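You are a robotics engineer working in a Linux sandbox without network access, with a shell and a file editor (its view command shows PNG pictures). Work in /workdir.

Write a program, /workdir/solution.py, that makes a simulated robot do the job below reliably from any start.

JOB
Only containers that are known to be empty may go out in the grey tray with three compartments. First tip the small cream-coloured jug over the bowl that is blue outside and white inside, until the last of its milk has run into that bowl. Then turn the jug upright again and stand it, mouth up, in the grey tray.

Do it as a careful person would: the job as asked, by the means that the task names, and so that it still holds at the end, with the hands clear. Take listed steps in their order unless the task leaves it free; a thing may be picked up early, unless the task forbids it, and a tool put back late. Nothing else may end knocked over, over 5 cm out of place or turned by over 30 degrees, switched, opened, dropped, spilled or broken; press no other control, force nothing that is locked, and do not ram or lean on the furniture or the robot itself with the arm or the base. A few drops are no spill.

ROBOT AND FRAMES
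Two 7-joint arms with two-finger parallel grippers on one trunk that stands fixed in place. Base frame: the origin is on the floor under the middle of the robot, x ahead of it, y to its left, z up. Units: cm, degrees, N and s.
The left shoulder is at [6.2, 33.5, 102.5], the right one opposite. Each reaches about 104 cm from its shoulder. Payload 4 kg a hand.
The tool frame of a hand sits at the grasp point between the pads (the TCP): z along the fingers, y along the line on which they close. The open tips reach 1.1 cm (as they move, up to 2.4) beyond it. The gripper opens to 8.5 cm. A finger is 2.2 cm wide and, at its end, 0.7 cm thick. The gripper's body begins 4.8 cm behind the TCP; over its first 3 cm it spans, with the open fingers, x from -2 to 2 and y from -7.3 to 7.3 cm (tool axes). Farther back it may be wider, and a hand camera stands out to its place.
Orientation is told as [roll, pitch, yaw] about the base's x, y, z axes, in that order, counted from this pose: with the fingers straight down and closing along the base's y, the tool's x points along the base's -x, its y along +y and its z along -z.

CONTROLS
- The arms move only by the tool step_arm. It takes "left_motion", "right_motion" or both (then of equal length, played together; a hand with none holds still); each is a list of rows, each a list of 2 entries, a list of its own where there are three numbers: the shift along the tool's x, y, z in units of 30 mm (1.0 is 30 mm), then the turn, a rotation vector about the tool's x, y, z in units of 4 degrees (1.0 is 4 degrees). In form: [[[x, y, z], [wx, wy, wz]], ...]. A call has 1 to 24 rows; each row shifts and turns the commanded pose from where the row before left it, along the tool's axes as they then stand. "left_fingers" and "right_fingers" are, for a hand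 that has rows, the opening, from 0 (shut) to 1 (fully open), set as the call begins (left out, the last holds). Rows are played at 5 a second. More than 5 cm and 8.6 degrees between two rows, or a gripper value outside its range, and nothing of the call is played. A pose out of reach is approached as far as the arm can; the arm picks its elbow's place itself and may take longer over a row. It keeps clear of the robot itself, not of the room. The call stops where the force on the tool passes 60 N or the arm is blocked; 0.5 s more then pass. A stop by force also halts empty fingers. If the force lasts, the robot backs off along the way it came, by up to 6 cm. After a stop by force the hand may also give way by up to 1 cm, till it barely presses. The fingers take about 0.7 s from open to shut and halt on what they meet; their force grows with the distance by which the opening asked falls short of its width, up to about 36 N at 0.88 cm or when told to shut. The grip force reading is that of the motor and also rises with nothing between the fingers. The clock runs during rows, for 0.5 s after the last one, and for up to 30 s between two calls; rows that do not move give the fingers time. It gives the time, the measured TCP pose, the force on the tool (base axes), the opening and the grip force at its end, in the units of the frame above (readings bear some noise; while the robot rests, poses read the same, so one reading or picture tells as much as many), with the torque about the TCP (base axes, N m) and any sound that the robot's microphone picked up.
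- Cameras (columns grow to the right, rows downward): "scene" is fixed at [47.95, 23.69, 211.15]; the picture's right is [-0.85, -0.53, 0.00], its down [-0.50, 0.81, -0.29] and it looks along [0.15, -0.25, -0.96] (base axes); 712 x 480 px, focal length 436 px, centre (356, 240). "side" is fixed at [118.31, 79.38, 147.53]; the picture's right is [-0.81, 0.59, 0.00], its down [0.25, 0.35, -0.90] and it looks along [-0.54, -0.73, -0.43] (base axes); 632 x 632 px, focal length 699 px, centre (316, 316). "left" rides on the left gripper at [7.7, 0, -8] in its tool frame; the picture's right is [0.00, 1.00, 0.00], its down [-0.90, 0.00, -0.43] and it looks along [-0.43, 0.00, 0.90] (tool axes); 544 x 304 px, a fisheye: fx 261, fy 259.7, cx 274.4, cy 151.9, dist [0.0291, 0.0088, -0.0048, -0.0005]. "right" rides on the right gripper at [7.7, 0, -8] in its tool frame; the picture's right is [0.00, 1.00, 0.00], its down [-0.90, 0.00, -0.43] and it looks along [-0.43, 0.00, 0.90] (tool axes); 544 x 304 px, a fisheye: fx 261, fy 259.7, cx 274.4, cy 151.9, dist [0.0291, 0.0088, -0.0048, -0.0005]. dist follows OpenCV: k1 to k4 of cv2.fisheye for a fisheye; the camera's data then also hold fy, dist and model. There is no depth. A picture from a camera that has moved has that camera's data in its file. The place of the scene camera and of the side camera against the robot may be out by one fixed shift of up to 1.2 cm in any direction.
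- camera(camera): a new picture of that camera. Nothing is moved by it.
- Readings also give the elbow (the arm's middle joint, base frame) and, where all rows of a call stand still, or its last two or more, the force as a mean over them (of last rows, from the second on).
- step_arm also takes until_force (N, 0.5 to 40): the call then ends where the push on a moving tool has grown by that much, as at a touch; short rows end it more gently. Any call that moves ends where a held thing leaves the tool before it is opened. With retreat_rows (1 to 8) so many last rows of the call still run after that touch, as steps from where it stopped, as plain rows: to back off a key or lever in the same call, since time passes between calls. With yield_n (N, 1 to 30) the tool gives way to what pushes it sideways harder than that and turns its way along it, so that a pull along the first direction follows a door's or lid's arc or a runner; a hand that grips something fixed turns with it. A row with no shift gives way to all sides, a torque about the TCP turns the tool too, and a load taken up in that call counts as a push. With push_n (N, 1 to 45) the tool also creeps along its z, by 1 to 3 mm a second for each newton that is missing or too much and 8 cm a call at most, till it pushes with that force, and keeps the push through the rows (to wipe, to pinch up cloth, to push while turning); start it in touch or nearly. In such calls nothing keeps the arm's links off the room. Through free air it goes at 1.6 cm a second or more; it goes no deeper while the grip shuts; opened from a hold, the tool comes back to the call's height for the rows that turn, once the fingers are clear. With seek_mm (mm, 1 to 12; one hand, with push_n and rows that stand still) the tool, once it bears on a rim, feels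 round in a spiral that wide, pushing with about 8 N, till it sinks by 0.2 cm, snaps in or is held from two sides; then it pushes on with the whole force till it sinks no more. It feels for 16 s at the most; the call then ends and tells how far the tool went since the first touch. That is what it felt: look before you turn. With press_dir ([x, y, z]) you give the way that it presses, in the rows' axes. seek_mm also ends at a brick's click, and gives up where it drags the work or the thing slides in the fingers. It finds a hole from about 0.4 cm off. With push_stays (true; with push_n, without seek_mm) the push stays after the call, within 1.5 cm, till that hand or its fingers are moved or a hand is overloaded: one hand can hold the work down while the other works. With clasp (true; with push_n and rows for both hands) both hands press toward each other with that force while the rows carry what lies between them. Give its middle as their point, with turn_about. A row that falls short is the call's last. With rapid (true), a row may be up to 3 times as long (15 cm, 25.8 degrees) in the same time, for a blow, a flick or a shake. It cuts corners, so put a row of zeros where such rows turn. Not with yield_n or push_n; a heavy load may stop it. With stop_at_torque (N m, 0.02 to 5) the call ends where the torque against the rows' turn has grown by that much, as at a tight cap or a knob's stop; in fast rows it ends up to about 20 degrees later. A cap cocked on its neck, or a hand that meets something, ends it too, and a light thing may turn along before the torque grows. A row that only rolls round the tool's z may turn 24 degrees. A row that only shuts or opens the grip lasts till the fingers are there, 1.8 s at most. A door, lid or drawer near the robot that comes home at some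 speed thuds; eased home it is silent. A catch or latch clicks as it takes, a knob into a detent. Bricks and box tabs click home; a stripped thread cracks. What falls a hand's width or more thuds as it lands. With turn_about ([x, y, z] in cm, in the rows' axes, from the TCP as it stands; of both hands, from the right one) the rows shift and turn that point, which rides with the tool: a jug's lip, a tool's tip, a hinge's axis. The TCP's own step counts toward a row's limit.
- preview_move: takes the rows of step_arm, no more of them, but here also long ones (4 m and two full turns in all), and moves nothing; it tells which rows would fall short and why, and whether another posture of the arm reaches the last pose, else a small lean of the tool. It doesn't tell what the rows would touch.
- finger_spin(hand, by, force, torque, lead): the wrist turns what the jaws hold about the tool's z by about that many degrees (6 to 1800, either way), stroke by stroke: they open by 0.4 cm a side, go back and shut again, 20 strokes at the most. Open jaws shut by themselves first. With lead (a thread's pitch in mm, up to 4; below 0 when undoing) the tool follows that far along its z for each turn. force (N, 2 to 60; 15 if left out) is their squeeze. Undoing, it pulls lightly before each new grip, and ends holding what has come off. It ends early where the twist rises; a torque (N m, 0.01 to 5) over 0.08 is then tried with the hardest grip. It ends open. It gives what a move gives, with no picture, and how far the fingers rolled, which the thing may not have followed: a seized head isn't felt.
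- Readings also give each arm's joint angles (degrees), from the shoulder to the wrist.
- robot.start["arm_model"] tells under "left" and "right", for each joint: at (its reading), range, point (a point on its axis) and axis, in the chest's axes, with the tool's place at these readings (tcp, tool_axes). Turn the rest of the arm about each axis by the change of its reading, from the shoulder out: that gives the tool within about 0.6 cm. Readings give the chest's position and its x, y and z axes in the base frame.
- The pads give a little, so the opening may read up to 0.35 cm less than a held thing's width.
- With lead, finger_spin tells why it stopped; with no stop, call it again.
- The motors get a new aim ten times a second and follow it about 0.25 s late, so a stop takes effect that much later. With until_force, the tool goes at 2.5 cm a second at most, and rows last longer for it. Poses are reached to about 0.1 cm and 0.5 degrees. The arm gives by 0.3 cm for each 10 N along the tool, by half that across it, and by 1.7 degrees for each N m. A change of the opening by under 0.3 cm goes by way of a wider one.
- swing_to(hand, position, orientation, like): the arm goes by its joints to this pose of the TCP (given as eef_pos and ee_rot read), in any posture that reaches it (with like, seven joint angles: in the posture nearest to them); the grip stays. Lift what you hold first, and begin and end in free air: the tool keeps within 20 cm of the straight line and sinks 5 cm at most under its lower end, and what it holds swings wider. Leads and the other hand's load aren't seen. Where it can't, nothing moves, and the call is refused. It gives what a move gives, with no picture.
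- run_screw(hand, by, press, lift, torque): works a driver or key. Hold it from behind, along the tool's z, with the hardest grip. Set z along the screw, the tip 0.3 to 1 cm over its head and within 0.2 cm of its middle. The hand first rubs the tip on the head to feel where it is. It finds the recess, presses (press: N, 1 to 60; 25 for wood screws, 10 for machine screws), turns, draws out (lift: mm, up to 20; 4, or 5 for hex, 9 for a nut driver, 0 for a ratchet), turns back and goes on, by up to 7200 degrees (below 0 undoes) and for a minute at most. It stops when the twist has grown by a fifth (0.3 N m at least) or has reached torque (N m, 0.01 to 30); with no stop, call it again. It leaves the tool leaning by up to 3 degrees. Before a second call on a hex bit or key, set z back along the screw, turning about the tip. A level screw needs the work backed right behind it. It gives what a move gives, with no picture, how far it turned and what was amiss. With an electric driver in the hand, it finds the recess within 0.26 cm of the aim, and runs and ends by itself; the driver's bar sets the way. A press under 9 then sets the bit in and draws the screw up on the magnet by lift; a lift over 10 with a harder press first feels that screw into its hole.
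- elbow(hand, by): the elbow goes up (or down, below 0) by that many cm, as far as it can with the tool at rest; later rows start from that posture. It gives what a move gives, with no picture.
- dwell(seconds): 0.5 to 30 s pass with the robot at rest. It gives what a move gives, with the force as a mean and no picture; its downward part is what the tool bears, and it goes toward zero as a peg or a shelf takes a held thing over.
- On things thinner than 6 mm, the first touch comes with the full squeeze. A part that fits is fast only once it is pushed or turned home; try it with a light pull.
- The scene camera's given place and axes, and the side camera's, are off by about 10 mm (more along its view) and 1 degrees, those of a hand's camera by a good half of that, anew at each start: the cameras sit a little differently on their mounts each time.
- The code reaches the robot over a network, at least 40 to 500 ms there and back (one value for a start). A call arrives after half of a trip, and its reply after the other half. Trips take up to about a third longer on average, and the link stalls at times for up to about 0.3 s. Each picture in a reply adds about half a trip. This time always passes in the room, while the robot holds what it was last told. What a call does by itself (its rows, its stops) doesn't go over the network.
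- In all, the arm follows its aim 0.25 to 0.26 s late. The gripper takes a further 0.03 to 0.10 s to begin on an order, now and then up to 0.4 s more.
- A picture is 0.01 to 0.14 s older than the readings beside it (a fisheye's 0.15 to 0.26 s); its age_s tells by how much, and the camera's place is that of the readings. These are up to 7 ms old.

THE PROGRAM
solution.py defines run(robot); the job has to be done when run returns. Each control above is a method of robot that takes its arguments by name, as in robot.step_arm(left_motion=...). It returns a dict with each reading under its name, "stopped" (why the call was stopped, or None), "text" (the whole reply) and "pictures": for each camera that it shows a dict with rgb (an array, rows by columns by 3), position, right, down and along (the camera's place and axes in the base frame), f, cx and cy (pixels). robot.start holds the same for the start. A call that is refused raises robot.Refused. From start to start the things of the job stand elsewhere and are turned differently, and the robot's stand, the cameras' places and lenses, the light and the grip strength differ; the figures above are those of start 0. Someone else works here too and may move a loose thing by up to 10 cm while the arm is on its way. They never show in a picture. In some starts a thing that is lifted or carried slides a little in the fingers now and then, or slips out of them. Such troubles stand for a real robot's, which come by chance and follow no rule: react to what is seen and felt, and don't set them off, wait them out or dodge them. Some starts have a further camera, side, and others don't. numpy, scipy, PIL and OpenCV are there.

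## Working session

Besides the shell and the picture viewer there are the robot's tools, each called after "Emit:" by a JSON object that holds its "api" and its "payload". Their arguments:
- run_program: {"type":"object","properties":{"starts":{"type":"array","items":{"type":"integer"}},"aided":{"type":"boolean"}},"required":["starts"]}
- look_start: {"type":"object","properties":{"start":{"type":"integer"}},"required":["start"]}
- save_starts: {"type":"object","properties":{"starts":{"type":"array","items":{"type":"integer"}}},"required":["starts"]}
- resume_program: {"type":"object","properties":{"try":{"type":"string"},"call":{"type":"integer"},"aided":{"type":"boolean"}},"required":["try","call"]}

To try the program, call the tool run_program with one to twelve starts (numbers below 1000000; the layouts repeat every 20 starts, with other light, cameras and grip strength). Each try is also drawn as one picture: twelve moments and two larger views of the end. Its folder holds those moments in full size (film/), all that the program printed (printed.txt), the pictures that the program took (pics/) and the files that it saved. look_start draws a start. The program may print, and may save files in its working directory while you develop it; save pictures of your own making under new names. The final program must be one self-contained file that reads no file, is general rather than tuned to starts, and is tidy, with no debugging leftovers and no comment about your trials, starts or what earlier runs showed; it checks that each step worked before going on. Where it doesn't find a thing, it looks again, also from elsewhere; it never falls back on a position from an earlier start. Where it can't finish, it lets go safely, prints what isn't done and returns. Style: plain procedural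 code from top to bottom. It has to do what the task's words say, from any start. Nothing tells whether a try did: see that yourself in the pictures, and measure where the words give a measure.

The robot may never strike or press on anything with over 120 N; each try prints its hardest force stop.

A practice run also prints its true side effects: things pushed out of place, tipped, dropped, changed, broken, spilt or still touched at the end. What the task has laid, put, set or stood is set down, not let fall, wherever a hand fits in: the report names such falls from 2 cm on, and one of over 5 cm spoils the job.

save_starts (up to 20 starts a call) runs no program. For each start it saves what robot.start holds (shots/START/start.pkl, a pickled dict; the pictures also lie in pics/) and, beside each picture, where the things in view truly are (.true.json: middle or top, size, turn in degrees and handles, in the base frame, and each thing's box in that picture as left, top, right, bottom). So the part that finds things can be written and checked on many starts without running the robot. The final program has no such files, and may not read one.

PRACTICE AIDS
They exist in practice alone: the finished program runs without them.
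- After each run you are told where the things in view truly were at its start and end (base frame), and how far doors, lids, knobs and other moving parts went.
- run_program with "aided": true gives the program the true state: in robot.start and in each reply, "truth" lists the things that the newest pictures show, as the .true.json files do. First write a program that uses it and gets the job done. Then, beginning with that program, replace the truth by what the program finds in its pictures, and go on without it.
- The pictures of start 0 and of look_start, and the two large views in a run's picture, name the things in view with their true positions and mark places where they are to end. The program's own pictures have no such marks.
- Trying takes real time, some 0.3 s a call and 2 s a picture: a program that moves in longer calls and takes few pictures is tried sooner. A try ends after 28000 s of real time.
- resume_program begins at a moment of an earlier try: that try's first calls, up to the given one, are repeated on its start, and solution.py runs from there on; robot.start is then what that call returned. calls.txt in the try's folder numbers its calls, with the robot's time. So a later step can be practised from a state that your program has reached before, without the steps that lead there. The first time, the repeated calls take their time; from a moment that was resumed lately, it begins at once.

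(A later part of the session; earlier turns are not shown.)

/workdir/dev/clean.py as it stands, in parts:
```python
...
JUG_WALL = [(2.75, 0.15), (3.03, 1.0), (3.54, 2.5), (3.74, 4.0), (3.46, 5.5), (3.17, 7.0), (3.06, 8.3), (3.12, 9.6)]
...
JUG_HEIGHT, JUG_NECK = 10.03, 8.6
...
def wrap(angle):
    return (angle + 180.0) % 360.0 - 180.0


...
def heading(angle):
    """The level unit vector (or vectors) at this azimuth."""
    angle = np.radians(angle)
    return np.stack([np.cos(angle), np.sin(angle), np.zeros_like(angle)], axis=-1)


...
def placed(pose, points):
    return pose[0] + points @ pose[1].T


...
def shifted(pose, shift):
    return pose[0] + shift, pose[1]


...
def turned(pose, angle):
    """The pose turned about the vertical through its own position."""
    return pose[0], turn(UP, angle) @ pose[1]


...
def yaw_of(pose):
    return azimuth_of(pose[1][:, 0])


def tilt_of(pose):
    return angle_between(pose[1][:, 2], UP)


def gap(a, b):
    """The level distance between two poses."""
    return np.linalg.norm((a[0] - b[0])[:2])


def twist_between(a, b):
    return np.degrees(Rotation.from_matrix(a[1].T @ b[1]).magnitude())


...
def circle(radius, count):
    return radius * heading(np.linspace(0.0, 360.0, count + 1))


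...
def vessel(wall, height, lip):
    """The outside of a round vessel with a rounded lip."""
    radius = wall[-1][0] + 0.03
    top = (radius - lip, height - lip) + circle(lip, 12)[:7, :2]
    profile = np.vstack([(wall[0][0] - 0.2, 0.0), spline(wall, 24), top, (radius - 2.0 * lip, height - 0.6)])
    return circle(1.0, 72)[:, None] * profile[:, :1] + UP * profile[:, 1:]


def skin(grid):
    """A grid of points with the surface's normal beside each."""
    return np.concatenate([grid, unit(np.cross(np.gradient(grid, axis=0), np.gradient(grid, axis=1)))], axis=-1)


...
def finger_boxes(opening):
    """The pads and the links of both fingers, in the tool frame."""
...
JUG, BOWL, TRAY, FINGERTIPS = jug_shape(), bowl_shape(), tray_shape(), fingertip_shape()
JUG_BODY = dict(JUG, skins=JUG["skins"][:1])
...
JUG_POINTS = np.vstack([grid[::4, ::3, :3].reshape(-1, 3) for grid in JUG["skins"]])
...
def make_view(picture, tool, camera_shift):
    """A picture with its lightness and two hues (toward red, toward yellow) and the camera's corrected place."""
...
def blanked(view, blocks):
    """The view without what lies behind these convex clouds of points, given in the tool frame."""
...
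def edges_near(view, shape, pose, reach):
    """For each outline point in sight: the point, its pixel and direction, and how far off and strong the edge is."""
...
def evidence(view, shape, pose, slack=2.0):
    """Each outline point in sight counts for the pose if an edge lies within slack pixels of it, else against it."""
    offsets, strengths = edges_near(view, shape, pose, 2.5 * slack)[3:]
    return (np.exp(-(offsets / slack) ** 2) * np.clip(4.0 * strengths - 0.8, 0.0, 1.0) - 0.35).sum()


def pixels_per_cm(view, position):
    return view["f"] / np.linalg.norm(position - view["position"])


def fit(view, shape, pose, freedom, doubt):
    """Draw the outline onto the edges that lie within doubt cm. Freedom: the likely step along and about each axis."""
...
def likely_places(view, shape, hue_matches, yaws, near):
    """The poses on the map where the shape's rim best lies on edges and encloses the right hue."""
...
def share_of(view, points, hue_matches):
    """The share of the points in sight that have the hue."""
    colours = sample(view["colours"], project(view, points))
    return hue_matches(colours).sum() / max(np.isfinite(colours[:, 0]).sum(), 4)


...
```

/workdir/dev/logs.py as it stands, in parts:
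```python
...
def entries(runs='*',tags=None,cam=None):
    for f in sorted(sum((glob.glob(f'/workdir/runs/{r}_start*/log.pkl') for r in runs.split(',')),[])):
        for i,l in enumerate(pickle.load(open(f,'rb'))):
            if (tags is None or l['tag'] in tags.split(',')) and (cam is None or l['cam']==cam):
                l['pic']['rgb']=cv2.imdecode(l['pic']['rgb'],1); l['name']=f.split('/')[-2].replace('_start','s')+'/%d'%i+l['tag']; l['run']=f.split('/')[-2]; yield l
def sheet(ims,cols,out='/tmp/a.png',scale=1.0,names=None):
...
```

```bash
cd /workdir/dev; cat p3_main.py; cat shadow.py; cat scen1.py; cat build.sh; cat logs.py
```

```text
# ---------------------------------------------------------------- looking

def look(robot, job, hand="right"):
    """A view from that hand's camera, taken at rest."""
    job["reading"] = robot.dwell(seconds=0.5)
    picture = robot.camera(camera=hand)["pictures"][hand]
    return make_view(picture, tool_pose(job["reading"], hand), job["camera_shift"] if hand == "right" else np.zeros(3))


def past_hand(job, view):
    """The right camera's view without the fingers and the jug between them."""
    jug = [] if job["held"] is None else [placed(job["held"], grid[..., :3].reshape(-1, 3)) for grid in JUG["skins"]]
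    return blanked(view, finger_boxes(job["reading"]["right_gripper_width"]) + jug)


def calibrate_camera(robot, job):
    """Learn where the right camera truly sits, from two looks at the fingertips over the counter that agree."""
    shifts = []
    for y in (-24.0, -14.0, -4.0, -34.0):
        swing(robot, job, (np.array([66.0, y, 122.0]), hand_axes(0.0, 30.0)))
        shift = find_camera_shift(look(robot, job))
        if shift is not None:
            alike = [earlier for earlier in shifts if np.linalg.norm(shift - earlier) < 0.3]
            if alike:
                job["camera_shift"] = (shift + alike[0]) / 2.0
                return
            shifts.append(shift)


def survey(robot, job, names):
    """Find these things anew, from one vantage after another. Tells whether all were found."""
    missing = list(names)
    for position, azimuth in VANTAGES:
        if job["held"] is None:
            swing(robot, job, (np.array(position), hand_axes(azimuth, 30.0)))
        else:
            follow(robot, job, [aloft(job, job["aim"]), (np.array(position), upright_axes(job, azimuth))], pace=2.5)
        view = past_hand(job, look(robot, job))
        found = {name: FINDERS[name](view) for name in missing}
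        job.update({name: pose for name, pose in found.items() if pose is not None})
        missing = [name for name in missing if found[name] is None]
        if not missing:
            return True
    print("Cannot find the " + " or the ".join(missing) + ".")
    return False


def align_left_camera(robot, job):
    """Note by how much the left camera misplaces the tray that the right one has just found."""
    seen = find_tray(look(robot, job, "left"), job["tray"])
    if seen is not None and gap(seen, job["tray"]) < 3.0:
        job["left_error"] = seen[0] - job["tray"][0]


def watch_tray(robot, job):
    """Bring the tray's place up to date with the left camera. Tells whether it was seen."""
    seen = find_tray(look(robot, job, "left"), job["tray"])
    if seen is not None:
        job["tray"] = shifted(seen, -job["left_error"])
    return seen is not None


def jug_stays(job, view, leeway):
    """Bring the standing jug's pose up to date. Tells whether it was seen within leeway cm of the last one."""
    before, seen = job["jug"], find_jug(past_hand(job, view), job["jug"])
    if seen is not None:
        job["jug"] = seen
    return seen is not None and gap(seen, before) < leeway and twist_between(seen, before) < 12.0


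def still_held(robot, job, view):
    """Bring the jug's pose in the hand up to date. If the jug is gone, open and raise the hand, and tell so."""
    if job["reading"]["right_gripper_width"] > 2.0:
        job["held"] = find_held_jug(view, job["held"]) or job["held"]
        return True
    print("The jug has slipped out of the hand.")
    job["held"] = None
    follow(robot, job, [shifted(job["aim"], 8.0 * UP)])
    set_fingers(robot, job, 1.0)
    return False


def stands_in_tray(job):
    return on_map(height_map(job, 1.0), job["jug"][0]) == COUNTER + TRAY_FLOOR


# ---------------------------------------------------------------- the steps

def overlooking(jug, azimuth):
    """A tool pose behind and above the jug, with the jug in the middle of the picture."""
    return jug[0] - 13.0 * heading(azimuth) + 21.0 * UP, hand_axes(azimuth, 32.0)


def withdraw(robot, job, distance):
    """Draw the open hand back along its fingers, then up."""
    pose = backed_off(job["aim"], distance)
    follow(robot, job, [pose], pace=0.8)
    follow(robot, job, [shifted(backed_off(pose, 3.0), 10.0 * UP)])


def close_in(robot, job, grip):
    """Bring the open fingers round the jug to the grip pose, and shut them. If that fails, the hand ends clear."""
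    grip_of_jug = compose(inverse(job["jug"]), grip)
    if not (follow(robot, job, [backed_off(grip, STAND_OFF)]) and jug_stays(job, look(robot, job), 1.0)):
        withdraw(robot, job, 1.0)
        return False
    grip = compose(job["jug"], grip_of_jug)
    if follow(robot, job, [backed_off(grip, STAND_OFF), grip], pace=1.0, until_force=8.0):
        score, seen = fit(look(robot, job), JUG_TOP, job["jug"], [1, 1, 0, 0, 0, 10], 0.8)
        if score > 13.0 and gap(seen, job["jug"]) < 1.0:
            if 5.5 < set_fingers(robot, job, 0.0) < 7.8:
                return True
            set_fingers(robot, job, 1.0)
    withdraw(robot, job, STAND_OFF)
    return False


def shuffle_jug(robot, job, hold, shift, angle):
    """Take the jug by its neck and move it on the counter, so that a finger can reach through its handle."""
    if close_in(robot, job, hold):
        follow(robot, job, [turned(shifted(job["aim"], shift), angle)], pace=0.6, swivel=5.0)
        set_fingers(robot, job, 1.0)
        withdraw(robot, job, STAND_OFF)


def take_jug(robot, job):
    """Grip the jug through its handle and lift it, or else turn it for the next attempt. Tells whether it is held."""
    cost, grip = plan_grip(job, height_maps(job), job["jug"])
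    azimuth = azimuth_of(grip[1][:, 2]) if cost < AWKWARD else straight_azimuth(job, job["jug"][0])
    swing(robot, job, overlooking(job["jug"], azimuth))
    watch_tray(robot, job)
    view = look(robot, job)
    job["bowl"] = find_bowl(past_hand(job, view), job["bowl"]) or job["bowl"]
    if not jug_stays(job, view, 2.5):
        return False
    maps = height_maps(job)
    cost, grip = plan_grip(job, maps, job["jug"])
    if cost > AWKWARD:
        other_cost, *shuffle = plan_shuffle(job, maps, job["jug"])
        if other_cost < cost:
            shuffle_jug(robot, job, *shuffle)
            return False
    if cost == np.inf or not close_in(robot, job, grip):
        return False
    job["held"] = compose(inverse(job["aim"]), job["jug"])
    follow(robot, job, [aloft(job, job["aim"])], pace=1.5)
    return still_held(robot, job, look(robot, job))


def tip_back(robot, job, azimuth, tilt):
    """From this tilt, turn the jug upright over the bowl and raise it for carrying."""
    poses = plan_pour(job, azimuth, tilt, 0.0)
    follow(robot, job, poses[:-1] + [aloft(job, poses[-1])], pace=2.0, swivel=7.0)
    keep_elbow_up(robot, job)


def aim_at_bowl(robot, job):
    """Bring the lip over the bowl, tilted so far that the bowl shows but no milk runs. Gives the azimuth, or None."""
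    for _ in range(4):
        azimuth = choose_pour(job)
        if azimuth is None:
            return None
        poses = plan_pour(job, azimuth, 0.0, DRY_TILT)
        follow(robot, job, [aloft(job, poses[0])], pace=2.5)
        arrived = follow(robot, job, poses[2:], pace=2.0, swivel=7.0)
        view = look(robot, job)
        if not still_held(robot, job, view):
            return None
        seen = find_bowl(past_hand(job, view), job["bowl"])
        if arrived and seen is not None and gap(seen, job["bowl"]) < 2.0:
            job["bowl"] = seen
            return azimuth
        tip_back(robot, job, azimuth, DRY_TILT)
        if not survey(robot, job, ["bowl"]):
            return None
    return None


def pour(robot, job):
    """Tip the jug over the bowl till it is empty, and turn it upright again. Tells whether it was emptied."""
    azimuth = aim_at_bowl(robot, job)
    if azimuth is None:
        return False
    tilt, emptied = DRY_TILT, False
    for _ in range(3):
        keep_elbow_up(robot, job)
        follow(robot, job, plan_pour(job, azimuth, tilt, POUR_TILT), pace=1.0, swivel=3.0)
        robot.dwell(seconds=3.0)
        view = look(robot, job)
        if not still_held(robot, job, view):
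            return False
        tilt = tilt_of(compose(view["tool"], job["held"]))
        emptied = tilt >= EMPTY_TILT
        if emptied:
            break
    tip_back(robot, job, azimuth, tilt)
    return emptied


def let_go(robot, job, azimuth):
    """Open the fingers, centre the one in the handle's loop and draw it out."""
    set_fingers(robot, job, 1.0)
    view = look(robot, job)
    jug = compose(view["tool"], find_held_jug(view, job["held"]) or job["held"])
    jug = placed(jug, LOOP_HEIGHT * UP) - LOOP_HEIGHT * UP, turn(UP, yaw_of(jug))
    job["held"] = None
    follow(robot, job, [through_handle(jug, azimuth, max(tilt_of(job["aim"]) - 90.0, 22.0))], pace=0.8)
    withdraw(robot, job, STAND_OFF)


def set_down(robot, job, spots_for):
    """Hover over one of the spots till a fresh look confirms it, lower the jug till it touches, and let go."""
    for attempt in range(8):
        stand = choose_stand(job, spots_for(job))
        if stand is None:
            return
        goal = standing_pose(job, *stand)
        hover = shifted(goal, 5.5 * UP)
        if np.linalg.norm(job["aim"][0] - hover[0]) < 4.0:
            follow(robot, job, [hover], pace=1.0)
            follow(robot, job, [shifted(goal, -UP)], pace=0.3, until_force=3.0)
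            if job["aim"][0][2] < goal[0][2] + 1.0:
                let_go(robot, job, stand[1])
                return
        follow(robot, job, [aloft(job, job["aim"]), aloft(job, goal)], pace=2.5)
        follow(robot, job, [hover], pace=1.5)
        if not still_held(robot, job, look(robot, job)):
            return
        if not watch_tray(robot, job) and attempt == 0:
            survey(robot, job, ["tray"])


def run(robot):
    start = robot.start
    job = {"reading": start, "aim": tool_pose(start), "held": None, "camera_shift": np.zeros(3),
           "left_error": np.zeros(3),
           "shoulder": np.array(start["chest position"]) + start["arm_model"]["right"]["point"][1]}
    emptied = done = False
    try:
        park_left_hand(robot, job)
        calibrate_camera(robot, job)
        for _ in range(8):
            if not survey(robot, job, FINDERS):
                break
            done = emptied and stands_in_tray(job)
            if done:
                break
            align_left_camera(robot, job)
            if take_jug(robot, job):
                emptied = emptied or pour(robot, job)
            if emptied and job["held"] is not None:
                set_down(robot, job, spots_in_tray)
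            if job["held"] is not None:
                set_down(robot, job, spots_on_counter)
            if job["held"] is not None:
                break
    except robot.Refused as refusal:
        print("A call was refused:", refusal)
    if done:
        print("Done: the milk is in the bowl and the jug stands in the tray.")
    elif emptied:
        print("Not done: the jug is emptied, but it was not seen standing in the tray.")
    else:
        print("Not done: the jug is neither emptied into the bowl nor standing in the tray.")


# ---- dev harness
import pickle,io,contextlib,time
LOG=[];NOW={}
def truth(r): return {t['name']:t for t in r['truth']}
PRIOR=[np.eye(3)]
def true_jug(t):
    c=np.array(t['centre']); hd=np.array(t['handles'][0])-c
    if t['tilt']==0:
        R=turn(UP,t['yaw']); return c-R@[2,0,5],R
    from scipy.optimize import least_squares
    best=None
    for rv in list(Rotation.random(10,random_state=1).as_rotvec())+[Rotation.from_matrix(PRIOR[0]).as_rotvec()]:
        def f(v):
            R=Rotation.from_rotvec(v).as_matrix(); x=R[:,0]
            dy=(np.arctan2(x[1],x[0])-np.radians(t['yaw'])+np.pi)%(2*np.pi)-np.pi
            ext=np.abs(R[2])@np.array(t['size'])
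            return np.r_[(R@[5.35,0,1.4]-hd)/0.07,(np.degrees(np.arccos(np.clip(R[2,2],-1,1)))-t['tilt'])/0.4,np.degrees(dy)*np.hypot(x[0],x[1])/0.4,(ext-(t['foot_top_z'][1]-t['foot_top_z'][0]))/0.1]
        s=least_squares(f,rv)
        if best is None or s.cost<best.cost: best=s
    R=Rotation.from_rotvec(best.x).as_matrix(); return c-R@[2,0,5],R
def true_things(r):
    T=truth(r); out={}
    if 'milk jug' in T: out['jug']=true_jug(T['milk jug'])
    for k,n in (('bowl','clean cereal bowl'),('tray','cutlery tray')):
        if n in T: out[k]=(np.array(T[n]['centre'][:2]+[COUNTER]),turn(UP,T[n]['yaw']))
    return out
class Proxy:
    def __init__(s,r): s.r=r; s.start=r.start; s.Refused=r.Refused
    def __getattr__(s,n):
        def call(**k):
            try: out=getattr(s.r,n)(**k)
            except s.Refused as e: print('  REFUSED',n,str(e)[:150]); raise
            if n=='camera':
                j=NOW['job']; r=j['reading']; cam=k['camera']
                if j['held'] is not None: PRIOR[0]=j['aim'][1]@j['held'][1]
                NOW['T']=T=true_things(out) if 'truth' in out else {}
                p=dict(out['pictures'][cam]); p['rgb']=cv2.imencode('.png',np.ascontiguousarray(p['rgb']))[1]
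                LOG.append(dict(tag=NOW['stack'][-1],cam=cam,pic=p,things=T,tool=tool_pose(r,cam),width=r['right_gripper_width'],t=r['time_s'],shift=j['camera_shift'],held=j['held'],job={k:j.get(k) for k in FINDERS},force=r['right_contact_force']))
                print(' %d %s t=%.0f w=%.2f g=%.0f q=%s ez=%.0f fz=%.2f'%(len(LOG)-1,cam,r['time_s'],r['right_gripper_width'],r['right_grip_force'],np.round(r['right_joint angles']).astype(int),r['right_elbow'][2],r['right_contact_force'][2]))
                for k_ in T:
                    if k_ in NOW['last'] and (k_!='jug' or not NOW.get('touched')) and gap(T[k_],NOW['last'][k_])>1.0: print('MOVED',k_,np.round(T[k_][0]-NOW['last'][k_][0],1),round(wrap(yaw_of(T[k_])-yaw_of(NOW['last'][k_]))))
                NOW['last'].update(T); NOW['touched']=r['right_gripper_width']<8
            else:
                if out.get('stopped'): print('  STOP',n,out['stopped'][:100])
                if n=='dwell' and k['seconds']>1: print('  weight',out['right_contact_force'])
            return out
        return call
def traced(name):
    f=globals()[name]
    def g(*a,**k):
        for x in a:
            if isinstance(x,dict) and 'aim' in x: NOW['job']=x
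        NOW['stack'].append(name); print('>'*(len(NOW['stack'])-1),name)
        r=f(*a,**k); NOW['stack'].pop(); print('<'*len(NOW['stack']),name,r); return r
    globals()[name]=g
for n_ in 'calibrate_camera survey close_in shuffle_jug take_jug aim_at_bowl pour let_go set_down'.split(): traced(n_)
best_of0=best_of
def best_of(fits,least):
    o=sorted(fits,key=lambda f:-f[0]); NOW['sc']='none' if not o else '%.0f/%.0f/%.0f'%(o[0][0],max([f[0] for f in o if gap(f[1],o[0][1])>2]+[-99]),max([f[0] for f in o if gap(f[1],o[0][1])<2 and twist_between(f[1],o[0][1])>8]+[-99]))
    return best_of0(fits,least)
def shadowed(name,key):
    f=globals()[name]
    def g(view,*a):
        p=f(view,*a); t=NOW['T'].get(key); e=''
        if name=='find_camera_shift': e=None if p is None else np.round(p,2)
        elif p is None: e='NONE'
        elif t is None: e='at %s yaw %.0f'%(np.round(p[0],1),yaw_of(p))
        elif name=='find_held_jug':
            w=compose(view['tool'],p); e='err %s %s  tilt %.0f tcp %s'%(np.round(view['tool'][1].T@(placed(w,6.2*UP)-placed(t,6.2*UP)),2),np.round(Rotation.from_matrix(t[1].T@w[1]).as_rotvec(degrees=True)).astype(int),tilt_of(t),np.round(compose(inverse(t),view['tool'])[0],1))
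        else: e='err %s %.0f'%(np.round((p[0]-t[0])[:2],2),{'jug':wrap(yaw_of(p)-yaw_of(t)),'bowl':0,'tray':wrap(2*(yaw_of(p)-yaw_of(t)))/2}[key])
        print('   ',name,NOW['sc'],e); return p
    globals()[name]=g
    if key in FINDERS and name!='find_held_jug': FINDERS[key]=g
for a_ in (('find_jug','jug'),('find_bowl','bowl'),('find_tray','tray'),('find_held_jug','jug'),('find_camera_shift','')): shadowed(*a_)
follow0=follow
def follow(robot,job,poses,**k):
    ok=follow0(robot,job,poses,**k)
    if not ok: print('  SHORT',np.round(job['aim'][0]-poses[-1][0],1),round(twist_between(job['aim'],poses[-1])),np.round(job['reading']['right_joint angles']).astype(int))
    return ok
run0=run
def run(robot):
    buf=io.StringIO(); NOW.update(stack=['run'],last={},T={})
    try:
        with contextlib.redirect_stdout(buf): run0(Proxy(robot))
    finally:
        open('notes.txt','w').write(buf.getvalue()); pickle.dump(LOG,open('log.pkl','wb')); print(buf.getvalue().splitlines()[-1])
# scenario: forced slide by the neck; stale bowl and tray estimates
take0=take_jug; ST={'n':0}
def take_jug(robot,job):
    ST['n']+=1; rng=np.random.default_rng(int(job['jug'][0][0]*1000))
    if ST['n']==1:
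        swing(robot,job,overlooking(job['jug'],straight_azimuth(job,job['jug'][0]))); jug_stays(job,look(robot,job),2.5)
        maps=height_maps(job); jug=job['jug']; best=None
        for hold in neck_holds(job,maps,jug):
            for shift in 7*heading(np.array([180.,-90,90,0,135,-135])):
                for angle in (30.,-30.):
                    steps=[(s*shift,s*angle) for s in np.linspace(0.2,1,5)]
                    if not 73<(jug[0]+shift)[0]<89 or min(clearance(maps[1],placed(turned(shifted(jug,a),b),JUG_POINTS)) for a,b in steps)<-0.1: continue
                    if max(grip_cost(job,maps,turned(shifted(hold,a),b)) for a,b in steps)==np.inf: continue
                    off=abs(wrap(azimuth_of(hold[1][:,2])-yaw_of(jug))); c=abs(off-150)+tilt_of(hold)+rng.uniform(0,3)
                    if best is None or c<best[0]: best=(c,hold,shift,angle,off)
        if best: print('FORCED',best[2:],tilt_of(best[1])-90); shuffle_jug(robot,job,*best[1:4]); return False
    ok=take0(robot,job)
    if ok:
        for k in('bowl','tray'):
            d=heading(rng.uniform(0,360))*rng.uniform(4,10); print('FAKE',k,np.round(d,1)); job[k]=shifted(job[k],d)
    return ok
#!/bin/bash
cd /workdir/dev
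python - "$@" <<'PY'
import sys
s='\n\n\n'.join(open(f).read().strip('\n') for f in ('p0_head.py','p1_see.py','p2_move.py','p3_main.py'))+'\n'
open('clean.py','w').write(s)
open('../solution.py','w').write(s+''.join(open(f).read() for f in sys.argv[1:]))
PY
python lint.py clean.py
import pickle,glob,cv2,numpy as np
def entries(runs='*',tags=None,cam=None):
    for f in sorted(sum((glob.glob(f'/workdir/runs/{r}_start*/log.pkl') for r in runs.split(',')),[])):
        for i,l in enumerate(pickle.load(open(f,'rb'))):
            if (tags is None or l['tag'] in tags.split(',')) and (cam is None or l['cam']==cam):
                l['pic']['rgb']=cv2.imdecode(l['pic']['rgb'],1); l['name']=f.split('/')[-2].replace('_start','s')+'/%d'%i+l['tag']; l['run']=f.split('/')[-2]; yield l
def sheet(ims,cols,out='/tmp/a.png',scale=1.0,names=None):
    ims=[cv2.resize(np.ascontiguousarray(i),None,fx=scale,fy=scale,interpolation=cv2.INTER_AREA if scale<1 else cv2.INTER_CUBIC) for i in ims]
    if names:
        for i,n in zip(ims,names): cv2.putText(i,n,(3,12),0,0.4,(255,0,0),1)
    h=max(i.shape[0] for i in ims); w=max(i.shape[1] for i in ims)
    W=np.zeros((h*((len(ims)+cols-1)//cols),w*cols,3),np.uint8)
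    for k,i in enumerate(ims): W[k//cols*h:k//cols*h+i.shape[0],k%cols*w:k%cols*w+i.shape[1]]=i if i.ndim==3 else i[...,None]
    cv2.imwrite(out,W[...,::-1])
```

```bash
cd /workdir/runs; ls; cat 012_start30/notes.txt | cut -c1-170 | head -90
```

```text
002_start9
003_start15
003_start4
003_start8
003_start9
004_start9
005_start1
005_start10
005_start11
005_start17
005_start2
005_start9
006_start9
007_start0
007_start1
007_start11
007_start2
008_start11
008_start4
008_start5
008_start9
009_start11
009_start9
010_start10
010_start11
010_start12
010_start18
010_start2
010_start5
011_start20
011_start22
011_start31
011_start38
012_start24
012_start25
012_start30
012_start32
012_start36
012_start39
> calibrate_camera
 0 right t=16 w=8.53 g=0 q=[ 44   5  33  98  25  20 -32] ez=144 fz=0.00
    find_camera_shift 37/-99/-99 [-0.07 -0.04 -0.31]
 1 right t=20 w=8.53 g=0 q=[ 65  12  44  92  32  27 -48] ez=144 fz=0.40
    find_camera_shift 42/-99/-99 [-0.06 -0.03 -0.34]
< calibrate_camera None
> survey
 2 right t=28 w=8.53 g=0 q=[-22 -18 -53 112  33  32 -57] ez=142 fz=0.10
    find_jug 130/39/81 err [0.64 0.39] 0
    find_bowl 71/-99/-99 err [ 1.71 -0.1 ] 0
    find_tray 77/54/-99 err [0.26 0.8 ] 1
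< survey True
 3 left t=33 w=8.53 g=0 q=[-22 -18 -53 112  33  32 -57] ez=142 fz=1.20
    find_tray 75/44/-99 err [0.2  0.44] 0
 4 right t=39 w=8.53 g=0 q=[ 14  14  -2 104   3   4  -2] ez=143 fz=-0.10
    find_jug 140/-99/78 err [0.14 0.26] 1
FORCED (array([4.2862638e-16, 7.0000000e+00, 0.0000000e+00]), 30.0, np.float64(149.99999999999997)) 40.0
> shuffle_jug
>> close_in
 5 right t=44 w=8.53 g=0 q=[ 45  33  34  88   0  16 -24] ez=137 fz=-0.30
    find_jug 90/-99/48 err [-0.01  0.1 ] 0
 6 right t=50 w=8.53 g=0 q=[ 39  42  29  81  -2  14 -23] ez=134 fz=0.30
<< close_in True
< shuffle_jug None
> survey
 7 right t=68 w=8.53 g=0 q=[-22 -18 -53 112  33  32 -57] ez=142 fz=0.30
MOVED jug [0.2 7.  0. ] 29
    find_jug 110/35/80 err [0.49 0.41] 1
    find_bowl 70/-99/-99 err [ 1.69 -0.11] 0
    find_tray 77/51/-99 err [0.24 0.71] 1
< survey True
 8 left t=74 w=8.53 g=0 q=[-22 -18 -53 112  33  32 -57] ez=142 fz=0.00
    find_tray 77/45/-99 err [0.2  0.44] 0
> take_jug
 9 left t=81 w=8.53 g=0 q=[ 19  17  -2 100   4   5  -4] ez=143 fz=-0.70
    find_tray 75/51/-99 err [0.17 0.43] 0
 10 right t=84 w=8.53 g=0 q=[ 19  17  -2 100   4   5  -4] ez=143 fz=0.20
    find_bowl 61/-20/-99 err [0.84 0.27] 0
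    find_jug 123/-99/76 err [0.1  0.21] 1
>> shuffle_jug
>>> close_in
 11 right t=90 w=8.53 g=0 q=[  6  35 -18  76   2  26  12] ez=137 fz=-0.60
    find_jug 33/-99/19 NONE
<<< close_in False
<< shuffle_jug None
< take_jug False
> survey
 12 right t=100 w=8.53 g=0 q=[-22 -18 -53 112  33  32 -58] ez=143 fz=-0.50
    find_jug 108/44/79 err [0.5  0.47] 1
    find_bowl 68/-99/-99 err [ 1.74 -0.13] 0
    find_tray 78/53/-99 err [0.31 0.79] 1
< survey True
 13 left t=104 w=8.53 g=0 q=[-22 -18 -53 112  33  32 -58] ez=142 fz=-0.30
    find_tray 75/51/-99 err [0.18 0.44] 0
> take_jug
 14 left t=112 w=8.53 g=0 q=[ 19  17  -2 100   7   5  -6] ez=143 fz=-0.90
    find_tray 76/51/-99 err [0.18 0.44] 0
 15 right t=115 w=8.53 g=0 q=[ 19  17  -2 100   7   5  -6] ez=143 fz=0.10
    find_bowl 61/-99/-99 err [0.84 0.28] 0
    find_jug 129/-99/81 err [0.11 0.22] 1
>> shuffle_jug
>>> close_in
 16 right t=121 w=8.53 g=0 q=[  6  35 -18  76   2  25  12] ez=137 fz=-0.90
    find_jug 28/-99/19 NONE
<<< close_in False
<< shuffle_jug None
< take_jug False
> survey
 17 right t=130 w=8.53 g=0 q=[-22 -18 -53 112  33  32 -57] ez=142 fz=0.30
    find_jug 107/40/76 err [0.46 0.46] 1
    find_bowl 68/-99/-99 err [ 1.71 -0.06] 0
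    find_tray 77/53/-99 err [0.25 0.76] 1
< survey True
 18 left t=136 w=8.53 g=0 q=[-22 -18 -53 112  33  32 -57] ez=142 fz=0.30
    find_tray 76/45/-99 err [0.19 0.44] 0
> take_jug
 19 left t=142 w=8.53 g=0 q=[ 18  17  -3 100   7   5  -6] ez=143 fz=0.00
    find_tray 76/50/-99 err [0.2  0.44] 0
 20 right t=146 w=8.53 g=0 q=[ 18  17  -3 100   7   5  -6] ez=143 fz=-0.20
    find_bowl 62/-23/-99 err [0.86 0.24] 0
    find_jug 129/-99/82 err [0.1  0.21] 1
>> shuffle_jug
>>> close_in
 21 right t=151 w=8.53 g=0 q=[  6  35 -18  76   1  25  13] ez=137 fz=-0.40
    find_jug 26/-99/16 NONE
<<< close_in False
<< shuffle_jug None
< take_jug False
> survey
 22 right t=161 w=8.53 g=0 q=[-22 -19 -52 112  32  31 -56] ez=142 fz=-0.40
```

```bash
cd /workdir/dev; cat t_in.py; cat > t_pre.py <<'E'
from logs import *
from clean import *
L=[l for l in entries('012,011',tags='close_in')]
ims=[];names=[]
for l in L:
    if l['run'] in('012_start30','012_start25','012_start36'):
        ims.append(l['pic']['rgb']);names.append(l['name'])
print(names)
sheet(ims[:12],3,names=names[:12],scale=0.9)
E
python t_pre.py
```

```text
from logs import *
exec(open('clean.py').read())
np.set_printoptions(precision=1,suppress=True,linewidth=200)
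Q,cam,mount=pickle.load(open('shape2.pkl','rb')); rng=np.random.default_rng(0)
prev=None
for l in entries('007,009,010,011','in,close_in','right'):
    p=l['pic']; R=l['tool'][1]; tool=(p['position']-R@[7.71,0,-8.],R)
    T=l['things']['jug']
    if gap(tool,T)>3: continue
    sh=l['shift'] if 'shift' in l else R.T@np.array([p['right'],p['down'],p['along']]).T@cam[l['run']][:3]
    v=make_view(p,tool,sh); s,q=fit(v,JUG_TOP,T,[1,1,0,0,0,10],0.8)
    bad=[fit(v,JUG_TOP,shifted(T,heading(a)*d),[1,1,0,0,0,10],0.8) for d in (2.5,4) for a in range(0,360,45)]
    print(l['name'],'h %.1f'%(tool[0][2]-91),round(s),round(gap(q,T),2),'false',np.sort([b[0] for b in bad if gap(b[1],T)>1])[-3:])
['012s25/5close_in', '012s25/6close_in', '012s25/11close_in', '012s25/16close_in', '012s25/21close_in', '012s25/30close_in', '012s25/35close_in', '012s25/40close_in', '012s30/5close_in', '012s30/6close_in', '012s30/11close_in', '012s30/16close_in', '012s30/21close_in', '012s30/26close_in', '012s30/31close_in', '012s30/36close_in', '012s30/41close_in', '012s36/5close_in', '012s36/10close_in', '012s36/11close_in']
```

View /tmp/a.png

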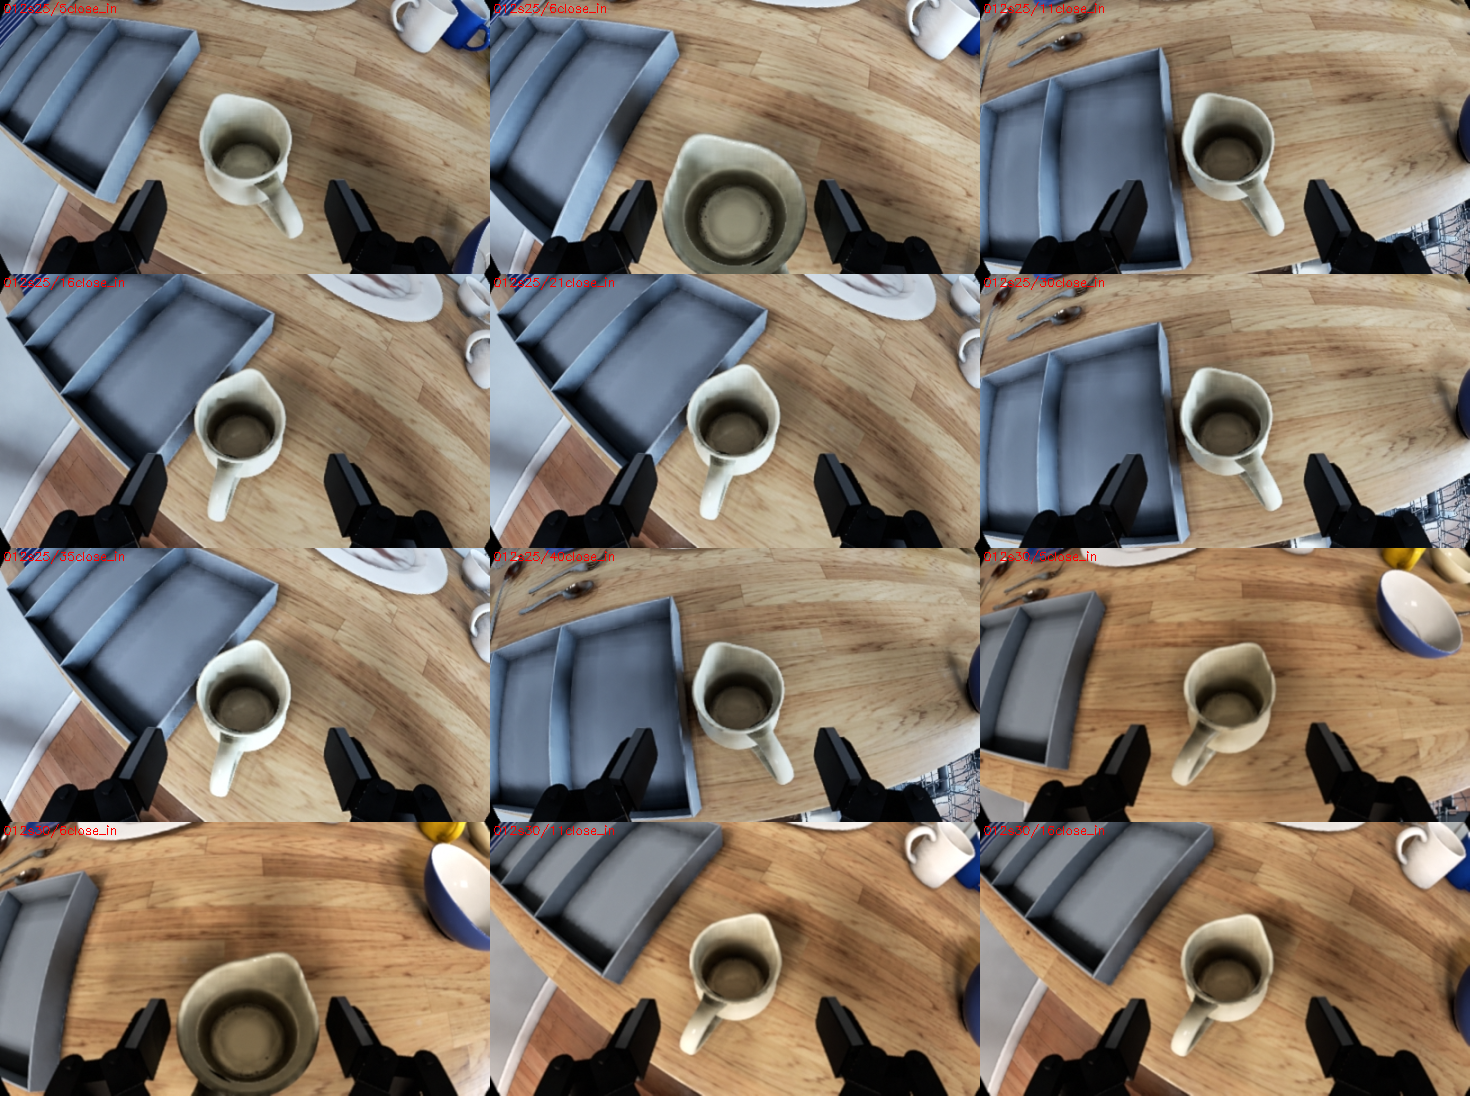

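```bash
cd /workdir/dev; cat > t_pre.py <<'E'
from logs import *
exec(open('clean.py').read())
np.set_printoptions(precision=2,suppress=True,linewidth=200)
L=[l for l in entries('012,011',tags='close_in')]
ims=[];names=[]
for l in L:
    T=l['things']['jug']
    if gap(l['tool'],T)<3: continue
    v=make_view(l['pic'],l['tool'],l['shift']); v=blanked(v,finger_boxes(l['width']))
    s,q=fit(v,JUG,l['job']['jug'],[1,1,0,0,0,10],0.6)
    pl=likely_places(v,JUG,is_cream,[0.0],l['job']['jug'])[:4]
    b=[fit(v,JUG_BODY,p,[1,1,0,0,0,0],0.8) for p in pl]
    print(l['name'],'dip %.0f'%(tilt_of(l['tool'])-90),'local',round(s),(q[0]-T[0])[:2],round(wrap(yaw_of(q)-yaw_of(T))),'n',len(edges_near(v,JUG,q,5)[0]),[(round(gap(p,T),1),round(x[0]),round(gap(x[1],T),1),round(share_of(v,placed(x[1],JUG_POINTS),is_cream),2)) for p,x in zip(pl,b)][:2])
    if l['name'] in('012s25/11close_in','012s30/11close_in','012s30/5close_in','012s25/16close_in'):
        im=l['pic']['rgb'].copy(); im[np.isnan(v['colours'][...,0])]//=3
        im=cv2.resize(im,None,fx=4,fy=4,interpolation=cv2.INTER_CUBIC)
        pts,px,ac,off,st=edges_near(v,JUG,q,5)
        for p,o,t in zip(px,off,st): cv2.circle(im,tuple((p*4).astype(int)),2,(0,255,0) if abs(o)<1.6 and t>0.3 else (255,0,0),-1)
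        ims.append(im[350:1150,700:1500]);names.append(l['name'])
sheet(ims,2,names=names,scale=0.7)
E
python t_pre.py
```

```text
011s20/6close_in dip 20 local 134 [-0.02  0.19] 0 n 268 [(np.float64(0.2), 66, np.float64(0.2), np.float64(0.95)), (np.float64(3.5), -4, np.float64(3.2), np.float64(0.62))]
011s22/6close_in dip 20 local 98 [-0.   -0.16] 0 n 268 [(np.float64(0.2), 56, np.float64(0.2), np.float64(0.98)), (np.float64(7.5), -22, np.float64(7.2), np.float64(0.58))]
011s31/6close_in dip 45 local 74 [-0.17 -0.08] -1 n 284 [(np.float64(0.2), 38, np.float64(0.2), np.float64(0.88)), (np.float64(5.0), -3, np.float64(5.3), np.float64(0.76))]
011s31/12close_in dip 20 local 119 [-0.08  0.21] -1 n 265 [(np.float64(0.3), 60, np.float64(0.2), np.float64(0.94)), (np.float64(3.9), -15, np.float64(4.5), np.float64(0.64))]
011s38/6close_in dip 35 local 86 [ 0.19 -0.03] 1 n 250 [(np.float64(0.3), 49, np.float64(0.2), np.float64(0.99)), (np.float64(6.7), -1, np.float64(6.4), np.float64(0.33))]
011s38/12close_in dip 20 local 131 [ 0.09 -0.14] 1 n 271 [(np.float64(0.3), 65, np.float64(0.2), np.float64(0.97)), (np.float64(3.6), -12, np.float64(3.5), np.float64(0.58))]
012s24/5close_in dip 25 local 97 [ 0.19 -0.13] 0 n 250 [(np.float64(0.2), 50, np.float64(0.2), np.float64(0.93)), (np.float64(2.5), -12, np.float64(1.8), np.float64(0.66))]
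012s24/11close_in dip 20 local 120 [ 0.13 -0.13] 1 n 271 [(np.float64(0.3), 64, np.float64(0.2), np.float64(0.9)), (np.float64(3.1), -12, np.float64(3.0), np.float64(0.58))]
012s25/5close_in dip 40 local 81 [-0.04 -0.04] 0 n 277 [(np.float64(0.2), 32, np.float64(0.1), np.float64(0.91)), (np.float64(1.6), 1, np.float64(1.3), np.float64(0.91))]
012s25/11close_in dip 45 local 87 [-0.02 -0.06] 0 n 284 [(np.float64(0.5), 24, np.float64(0.5), np.float64(0.85)), (np.float64(1.6), -4, np.float64(1.3), np.float64(0.82))]
012s25/16close_in dip 45 local 73 [-0.04  0.01] 0 n 287 [(np.float64(0.5), 21, np.float64(0.5), np.float64(0.88)), (np.float64(5.6), 0, np.float64(5.8), np.float64(0.93))]
012s25/21close_in dip 45 local 67 [-0.02  0.04] 0 n 284 [(np.float64(0.5), 18, np.float64(0.5), np.float64(0.86)), (np.float64(5.6), 1, np.float64(5.8), np.float64(0.92))]
012s25/30close_in dip 45 local 85 [-0.03 -0.07] 0 n 285 [(np.float64(0.5), 25, np.float64(0.5), np.float64(0.83)), (np.float64(1.6), -7, np.float64(1.4), np.float64(0.81))]
012s25/35close_in dip 45 local 70 [-0.04  0.03] 0 n 291 [(np.float64(0.5), 15, np.float64(0.5), np.float64(0.87)), (np.float64(5.6), -2, np.float64(5.8), np.float64(0.93))]
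012s25/40close_in dip 45 local 84 [-0.02 -0.06] 0 n 284 [(np.float64(0.5), 24, np.float64(0.5), np.float64(0.84)), (np.float64(5.9), -18, np.float64(5.9), np.float64(0.78))]
012s30/5close_in dip 40 local 90 [-0.01  0.1 ] 0 n 277 [(np.float64(0.4), 41, np.float64(0.1), np.float64(0.82)), (np.float64(1.8), 4, np.float64(1.3), np.float64(0.61))]
012s30/11close_in dip 45 local 90 [-0.12  0.14] 1 n 282 [(np.float64(0.6), 17, np.float64(0.4), np.float64(0.64)), (np.float64(2.4), -13, np.float64(1.4), np.float64(0.34))]
012s30/16close_in dip 45 local 90 [-0.1   0.11] 1 n 280 [(np.float64(0.6), 17, np.float64(0.4), np.float64(0.64)), (np.float64(2.4), -2, np.float64(1.6), np.float64(0.33))]
012s30/21close_in dip 45 local 91 [-0.11  0.12] 1 n 281 [(np.float64(0.6), 20, np.float64(0.4), np.float64(0.64)), (np.float64(3.3), -24, np.float64(3.4), np.float64(0.25))]
012s30/26close_in dip 45 local 92 [-0.1  0.1] 1 n 282 [(np.float64(0.6), 15, np.float64(0.4), np.float64(0.64)), (np.float64(2.4), -15, np.float64(1.7), np.float64(0.32))]
012s30/31close_in dip 45 local 93 [-0.09  0.11] 1 n 283 [(np.float64(0.6), 21, np.float64(0.4), np.float64(0.64)), (np.float64(2.4), -7, np.float64(1.7), np.float64(0.34))]
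012s30/36close_in dip 52 local 77 [-0.05  0.16] 1 n 271 [(np.float64(0.6), 21, np.float64(0.4), np.float64(0.6)), (np.float64(2.6), -15, np.float64(2.1), np.float64(0.25))]
012s30/41close_in dip 45 local 94 [-0.11  0.11] 1 n 286 [(np.float64(0.6), 18, np.float64(0.4), np.float64(0.65)), (np.float64(2.4), -17, np.float64(1.6), np.float64(0.33))]
012s32/7close_in dip 20 local 113 [ 0.08 -0.2 ] 1 n 268 [(np.float64(0.1), 57, np.float64(0.2), np.float64(0.95)), (np.float64(3.9), -20, np.float64(4.0), np.float64(0.57))]
012s36/5close_in dip 40 local 78 [-0.12  0.01] -1 n 281 [(np.float64(0.3), 3, np.float64(0.5), np.float64(0.85)), (np.float64(1.8), 7, np.float64(1.3), np.float64(0.79))]
012s36/10close_in dip 20 local 134 [-0.12  0.07] -1 n 267 [(np.float64(0.4), 65, np.float64(0.1), np.float64(0.93)), (np.float64(3.5), -13, np.float64(4.1), np.float64(0.67))]
012s39/5close_in dip 40 local 79 [-0.09  0.15] 0 n 279 [(np.float64(0.2), 37, np.float64(0.2), np.float64(0.88)), (np.float64(1.9), -5, np.float64(1.5), np.float64(0.74))]
012s39/11close_in dip 20 local 125 [-0.16  0.12] 0 n 265 [(np.float64(0.2), 61, np.float64(0.2), np.float64(0.91)), (np.float64(3.8), -21, np.float64(3.8), np.float64(0.58))]
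```

View /tmp/a.png

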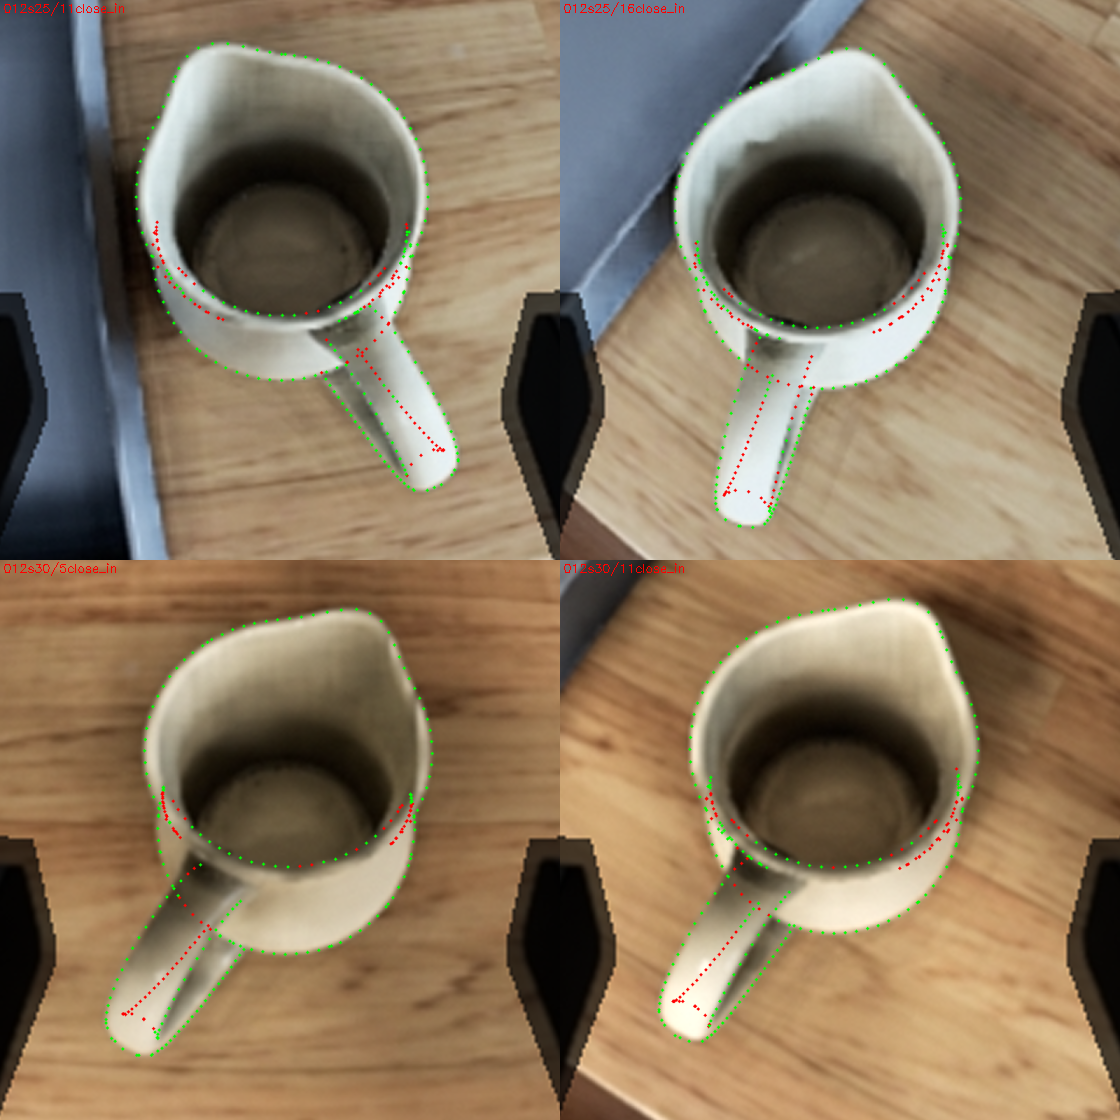

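```bash
cd /workdir/dev; cat > t_jug.py <<'E'
import sys
from logs import *
exec(open('clean.py').read())
np.set_printoptions(precision=2,suppress=True,linewidth=200)
ROUND=dict(JUG,skins=[skin(vessel(JUG_WALL,JUG_HEIGHT,0.17))])
def fj(view,near,body,slk,least):
    fits, yaws = [], np.arange(0.0, 360.0, 6.0)
    for place in likely_places(view, JUG, is_cream, [0.0], near)[:10 if near is None else 4]:
        score, place = fit(view, body, place, [1, 1, 0, 0, 0, 0], 0.8)
        if score > least and share_of(view, placed(place, JUG_POINTS), is_cream) > 0.5:
            slack = max(slk * pixels_per_cm(view, place[0]), 2.0)
            scores = np.array([evidence(view, JUG, turned(place, yaw), slack) for yaw in yaws])
            scores[scores < ndimage.maximum_filter1d(scores, 5, mode="wrap")] = -np.inf
            for yaw in yaws[scores.argsort()[-3:]]:
                fits.append(fit(view, JUG, turned(place, yaw), [1, 1, 0, 0, 0, 10], 0.6))
    return fits
rng=np.random.default_rng(0)
for l in entries('012,011',tags='close_in'):
    T=l['things']['jug']
    if gap(l['tool'],T)<3: continue
    v=make_view(l['pic'],l['tool'],l['shift']); v=blanked(v,finger_boxes(l['width']))
    out=[]
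    for a in ((JUG_BODY,0.25,10),(ROUND,0.25,5),(ROUND,0.35,5)):
        f=fj(v,l['job']['jug'],*a); s,p=max(f,key=lambda x:x[0],default=(0,T)); out.append('%4.0f %.1f %3.0f'%(s,gap(p,T),twist_between(p,T)))
    bad=[fit(v,JUG,turned(shifted(T,heading(rng.uniform(0,360))*d),rng.uniform(-25,25)),[1,1,0,0,0,10],0.6) for d in (0.3,0.7,1.0,1.5,2.5,4) for _ in range(4)]
    print(l['name'],' | '.join(out),'false',np.sort([b[0] for b in bad if gap(b[1],T)>0.5 or twist_between(b[1],T)>8])[-3:])
E
time python t_jug.py
```

```text
011s20/6close_in  134 0.2   0 |  134 0.2   0 |  134 0.2   0 false [64.43 66.7  77.4 ]
011s22/6close_in   99 0.2   0 |   97 0.2   0 |   97 0.2   0 false [44.63 46.17 48.16]
011s31/6close_in   74 0.2   1 |   73 0.2   1 |   73 0.2   1 false [25.71 26.88 26.96]
011s31/12close_in  120 0.2   1 |  120 0.2   1 |  120 0.2   1 false [63.31 63.71 64.12]
011s38/6close_in   85 0.2   1 |   85 0.2   1 |   85 0.2   1 false [38.77 39.22 39.7 ]
011s38/12close_in  132 0.2   1 |  131 0.2   1 |  131 0.2   1 false [74.   74.53 74.87]
012s24/5close_in   98 0.2   0 |   97 0.2   0 |   97 0.2   0 false [56.24 58.13 58.99]
012s24/11close_in  121 0.2   1 |  121 0.2   1 |  121 0.2   1 false [63.73 63.76 65.78]
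012s25/5close_in   81 0.1   1 |   80 0.1   0 |   80 0.1   0 false [31.71 34.14 34.88]
012s25/11close_in   42 0.4   3 |   42 0.4   3 |   42 0.4   3 false [21.96 31.66 40.26]
012s25/16close_in   19 0.4   2 |   20 0.4   2 |   20 0.4   2 false [ 2.2   7.69 42.23]
012s25/21close_in   19 0.4  76 |   17 0.4  67 |   17 0.4  67 false [ 9.34 31.96 32.57]
012s25/30close_in   43 0.4   3 |   42 0.4   3 |   42 0.4   3 false [11.47 32.98 33.02]
012s25/35close_in   16 0.4  67 |   20 0.4   2 |   20 0.4   2 false [ 2.87 23.13 32.52]
012s25/40close_in   41 0.4   3 |   42 0.4   3 |   42 0.4   3 false [19.28 33.2  38.05]
012s30/5close_in   90 0.1   0 |   89 0.1   0 |   89 0.1   0 false [-2.18  9.86 47.03]
012s30/11close_in   33 0.3  67 |   31 0.3  67 |   31 0.3  67 false [35.63 46.33 46.64]
012s30/16close_in   28 0.3  67 |   29 0.3  67 |   29 0.3  67 false [40.26 40.28 44.73]
012s30/21close_in   26 0.3  67 |   29 0.3  67 |   29 0.3  67 false [ 7.94 43.46 43.82]
012s30/26close_in   31 0.3  67 |   33 0.3  67 |   33 0.3  67 false [ 9.94 23.01 35.47]
012s30/31close_in   31 0.3  67 |   30 0.4  67 |   30 0.4  67 false [18.33 43.57 43.67]
012s30/36close_in   38 0.4  70 |   37 0.4  70 |   37 0.4  70 false [19.1  31.51 41.7 ]
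012s30/41close_in   31 0.3  67 |   29 0.3  67 |   29 0.3  67 false [ 8.18 38.3  42.  ]
012s32/7close_in  114 0.2   1 |  112 0.2   1 |  112 0.2   1 false [53.99 56.1  56.62]
012s36/5close_in    0 0.0   0 |   78 0.1   1 |   78 0.1   1 false [39.14 39.18 43.21]
012s36/10close_in  134 0.1   1 |  134 0.1   1 |  134 0.1   1 false [68.59 69.73 71.1 ]
012s39/5close_in   78 0.2   0 |   79 0.2   0 |   79 0.2   0 false [40.39 41.26 45.64]
012s39/11close_in  124 0.2   0 |  123 0.2   0 |  123 0.2   0 false [63.37 63.38 63.43]
real	1m35.293s
user	1m33.225s
sys	0m2.154s
```

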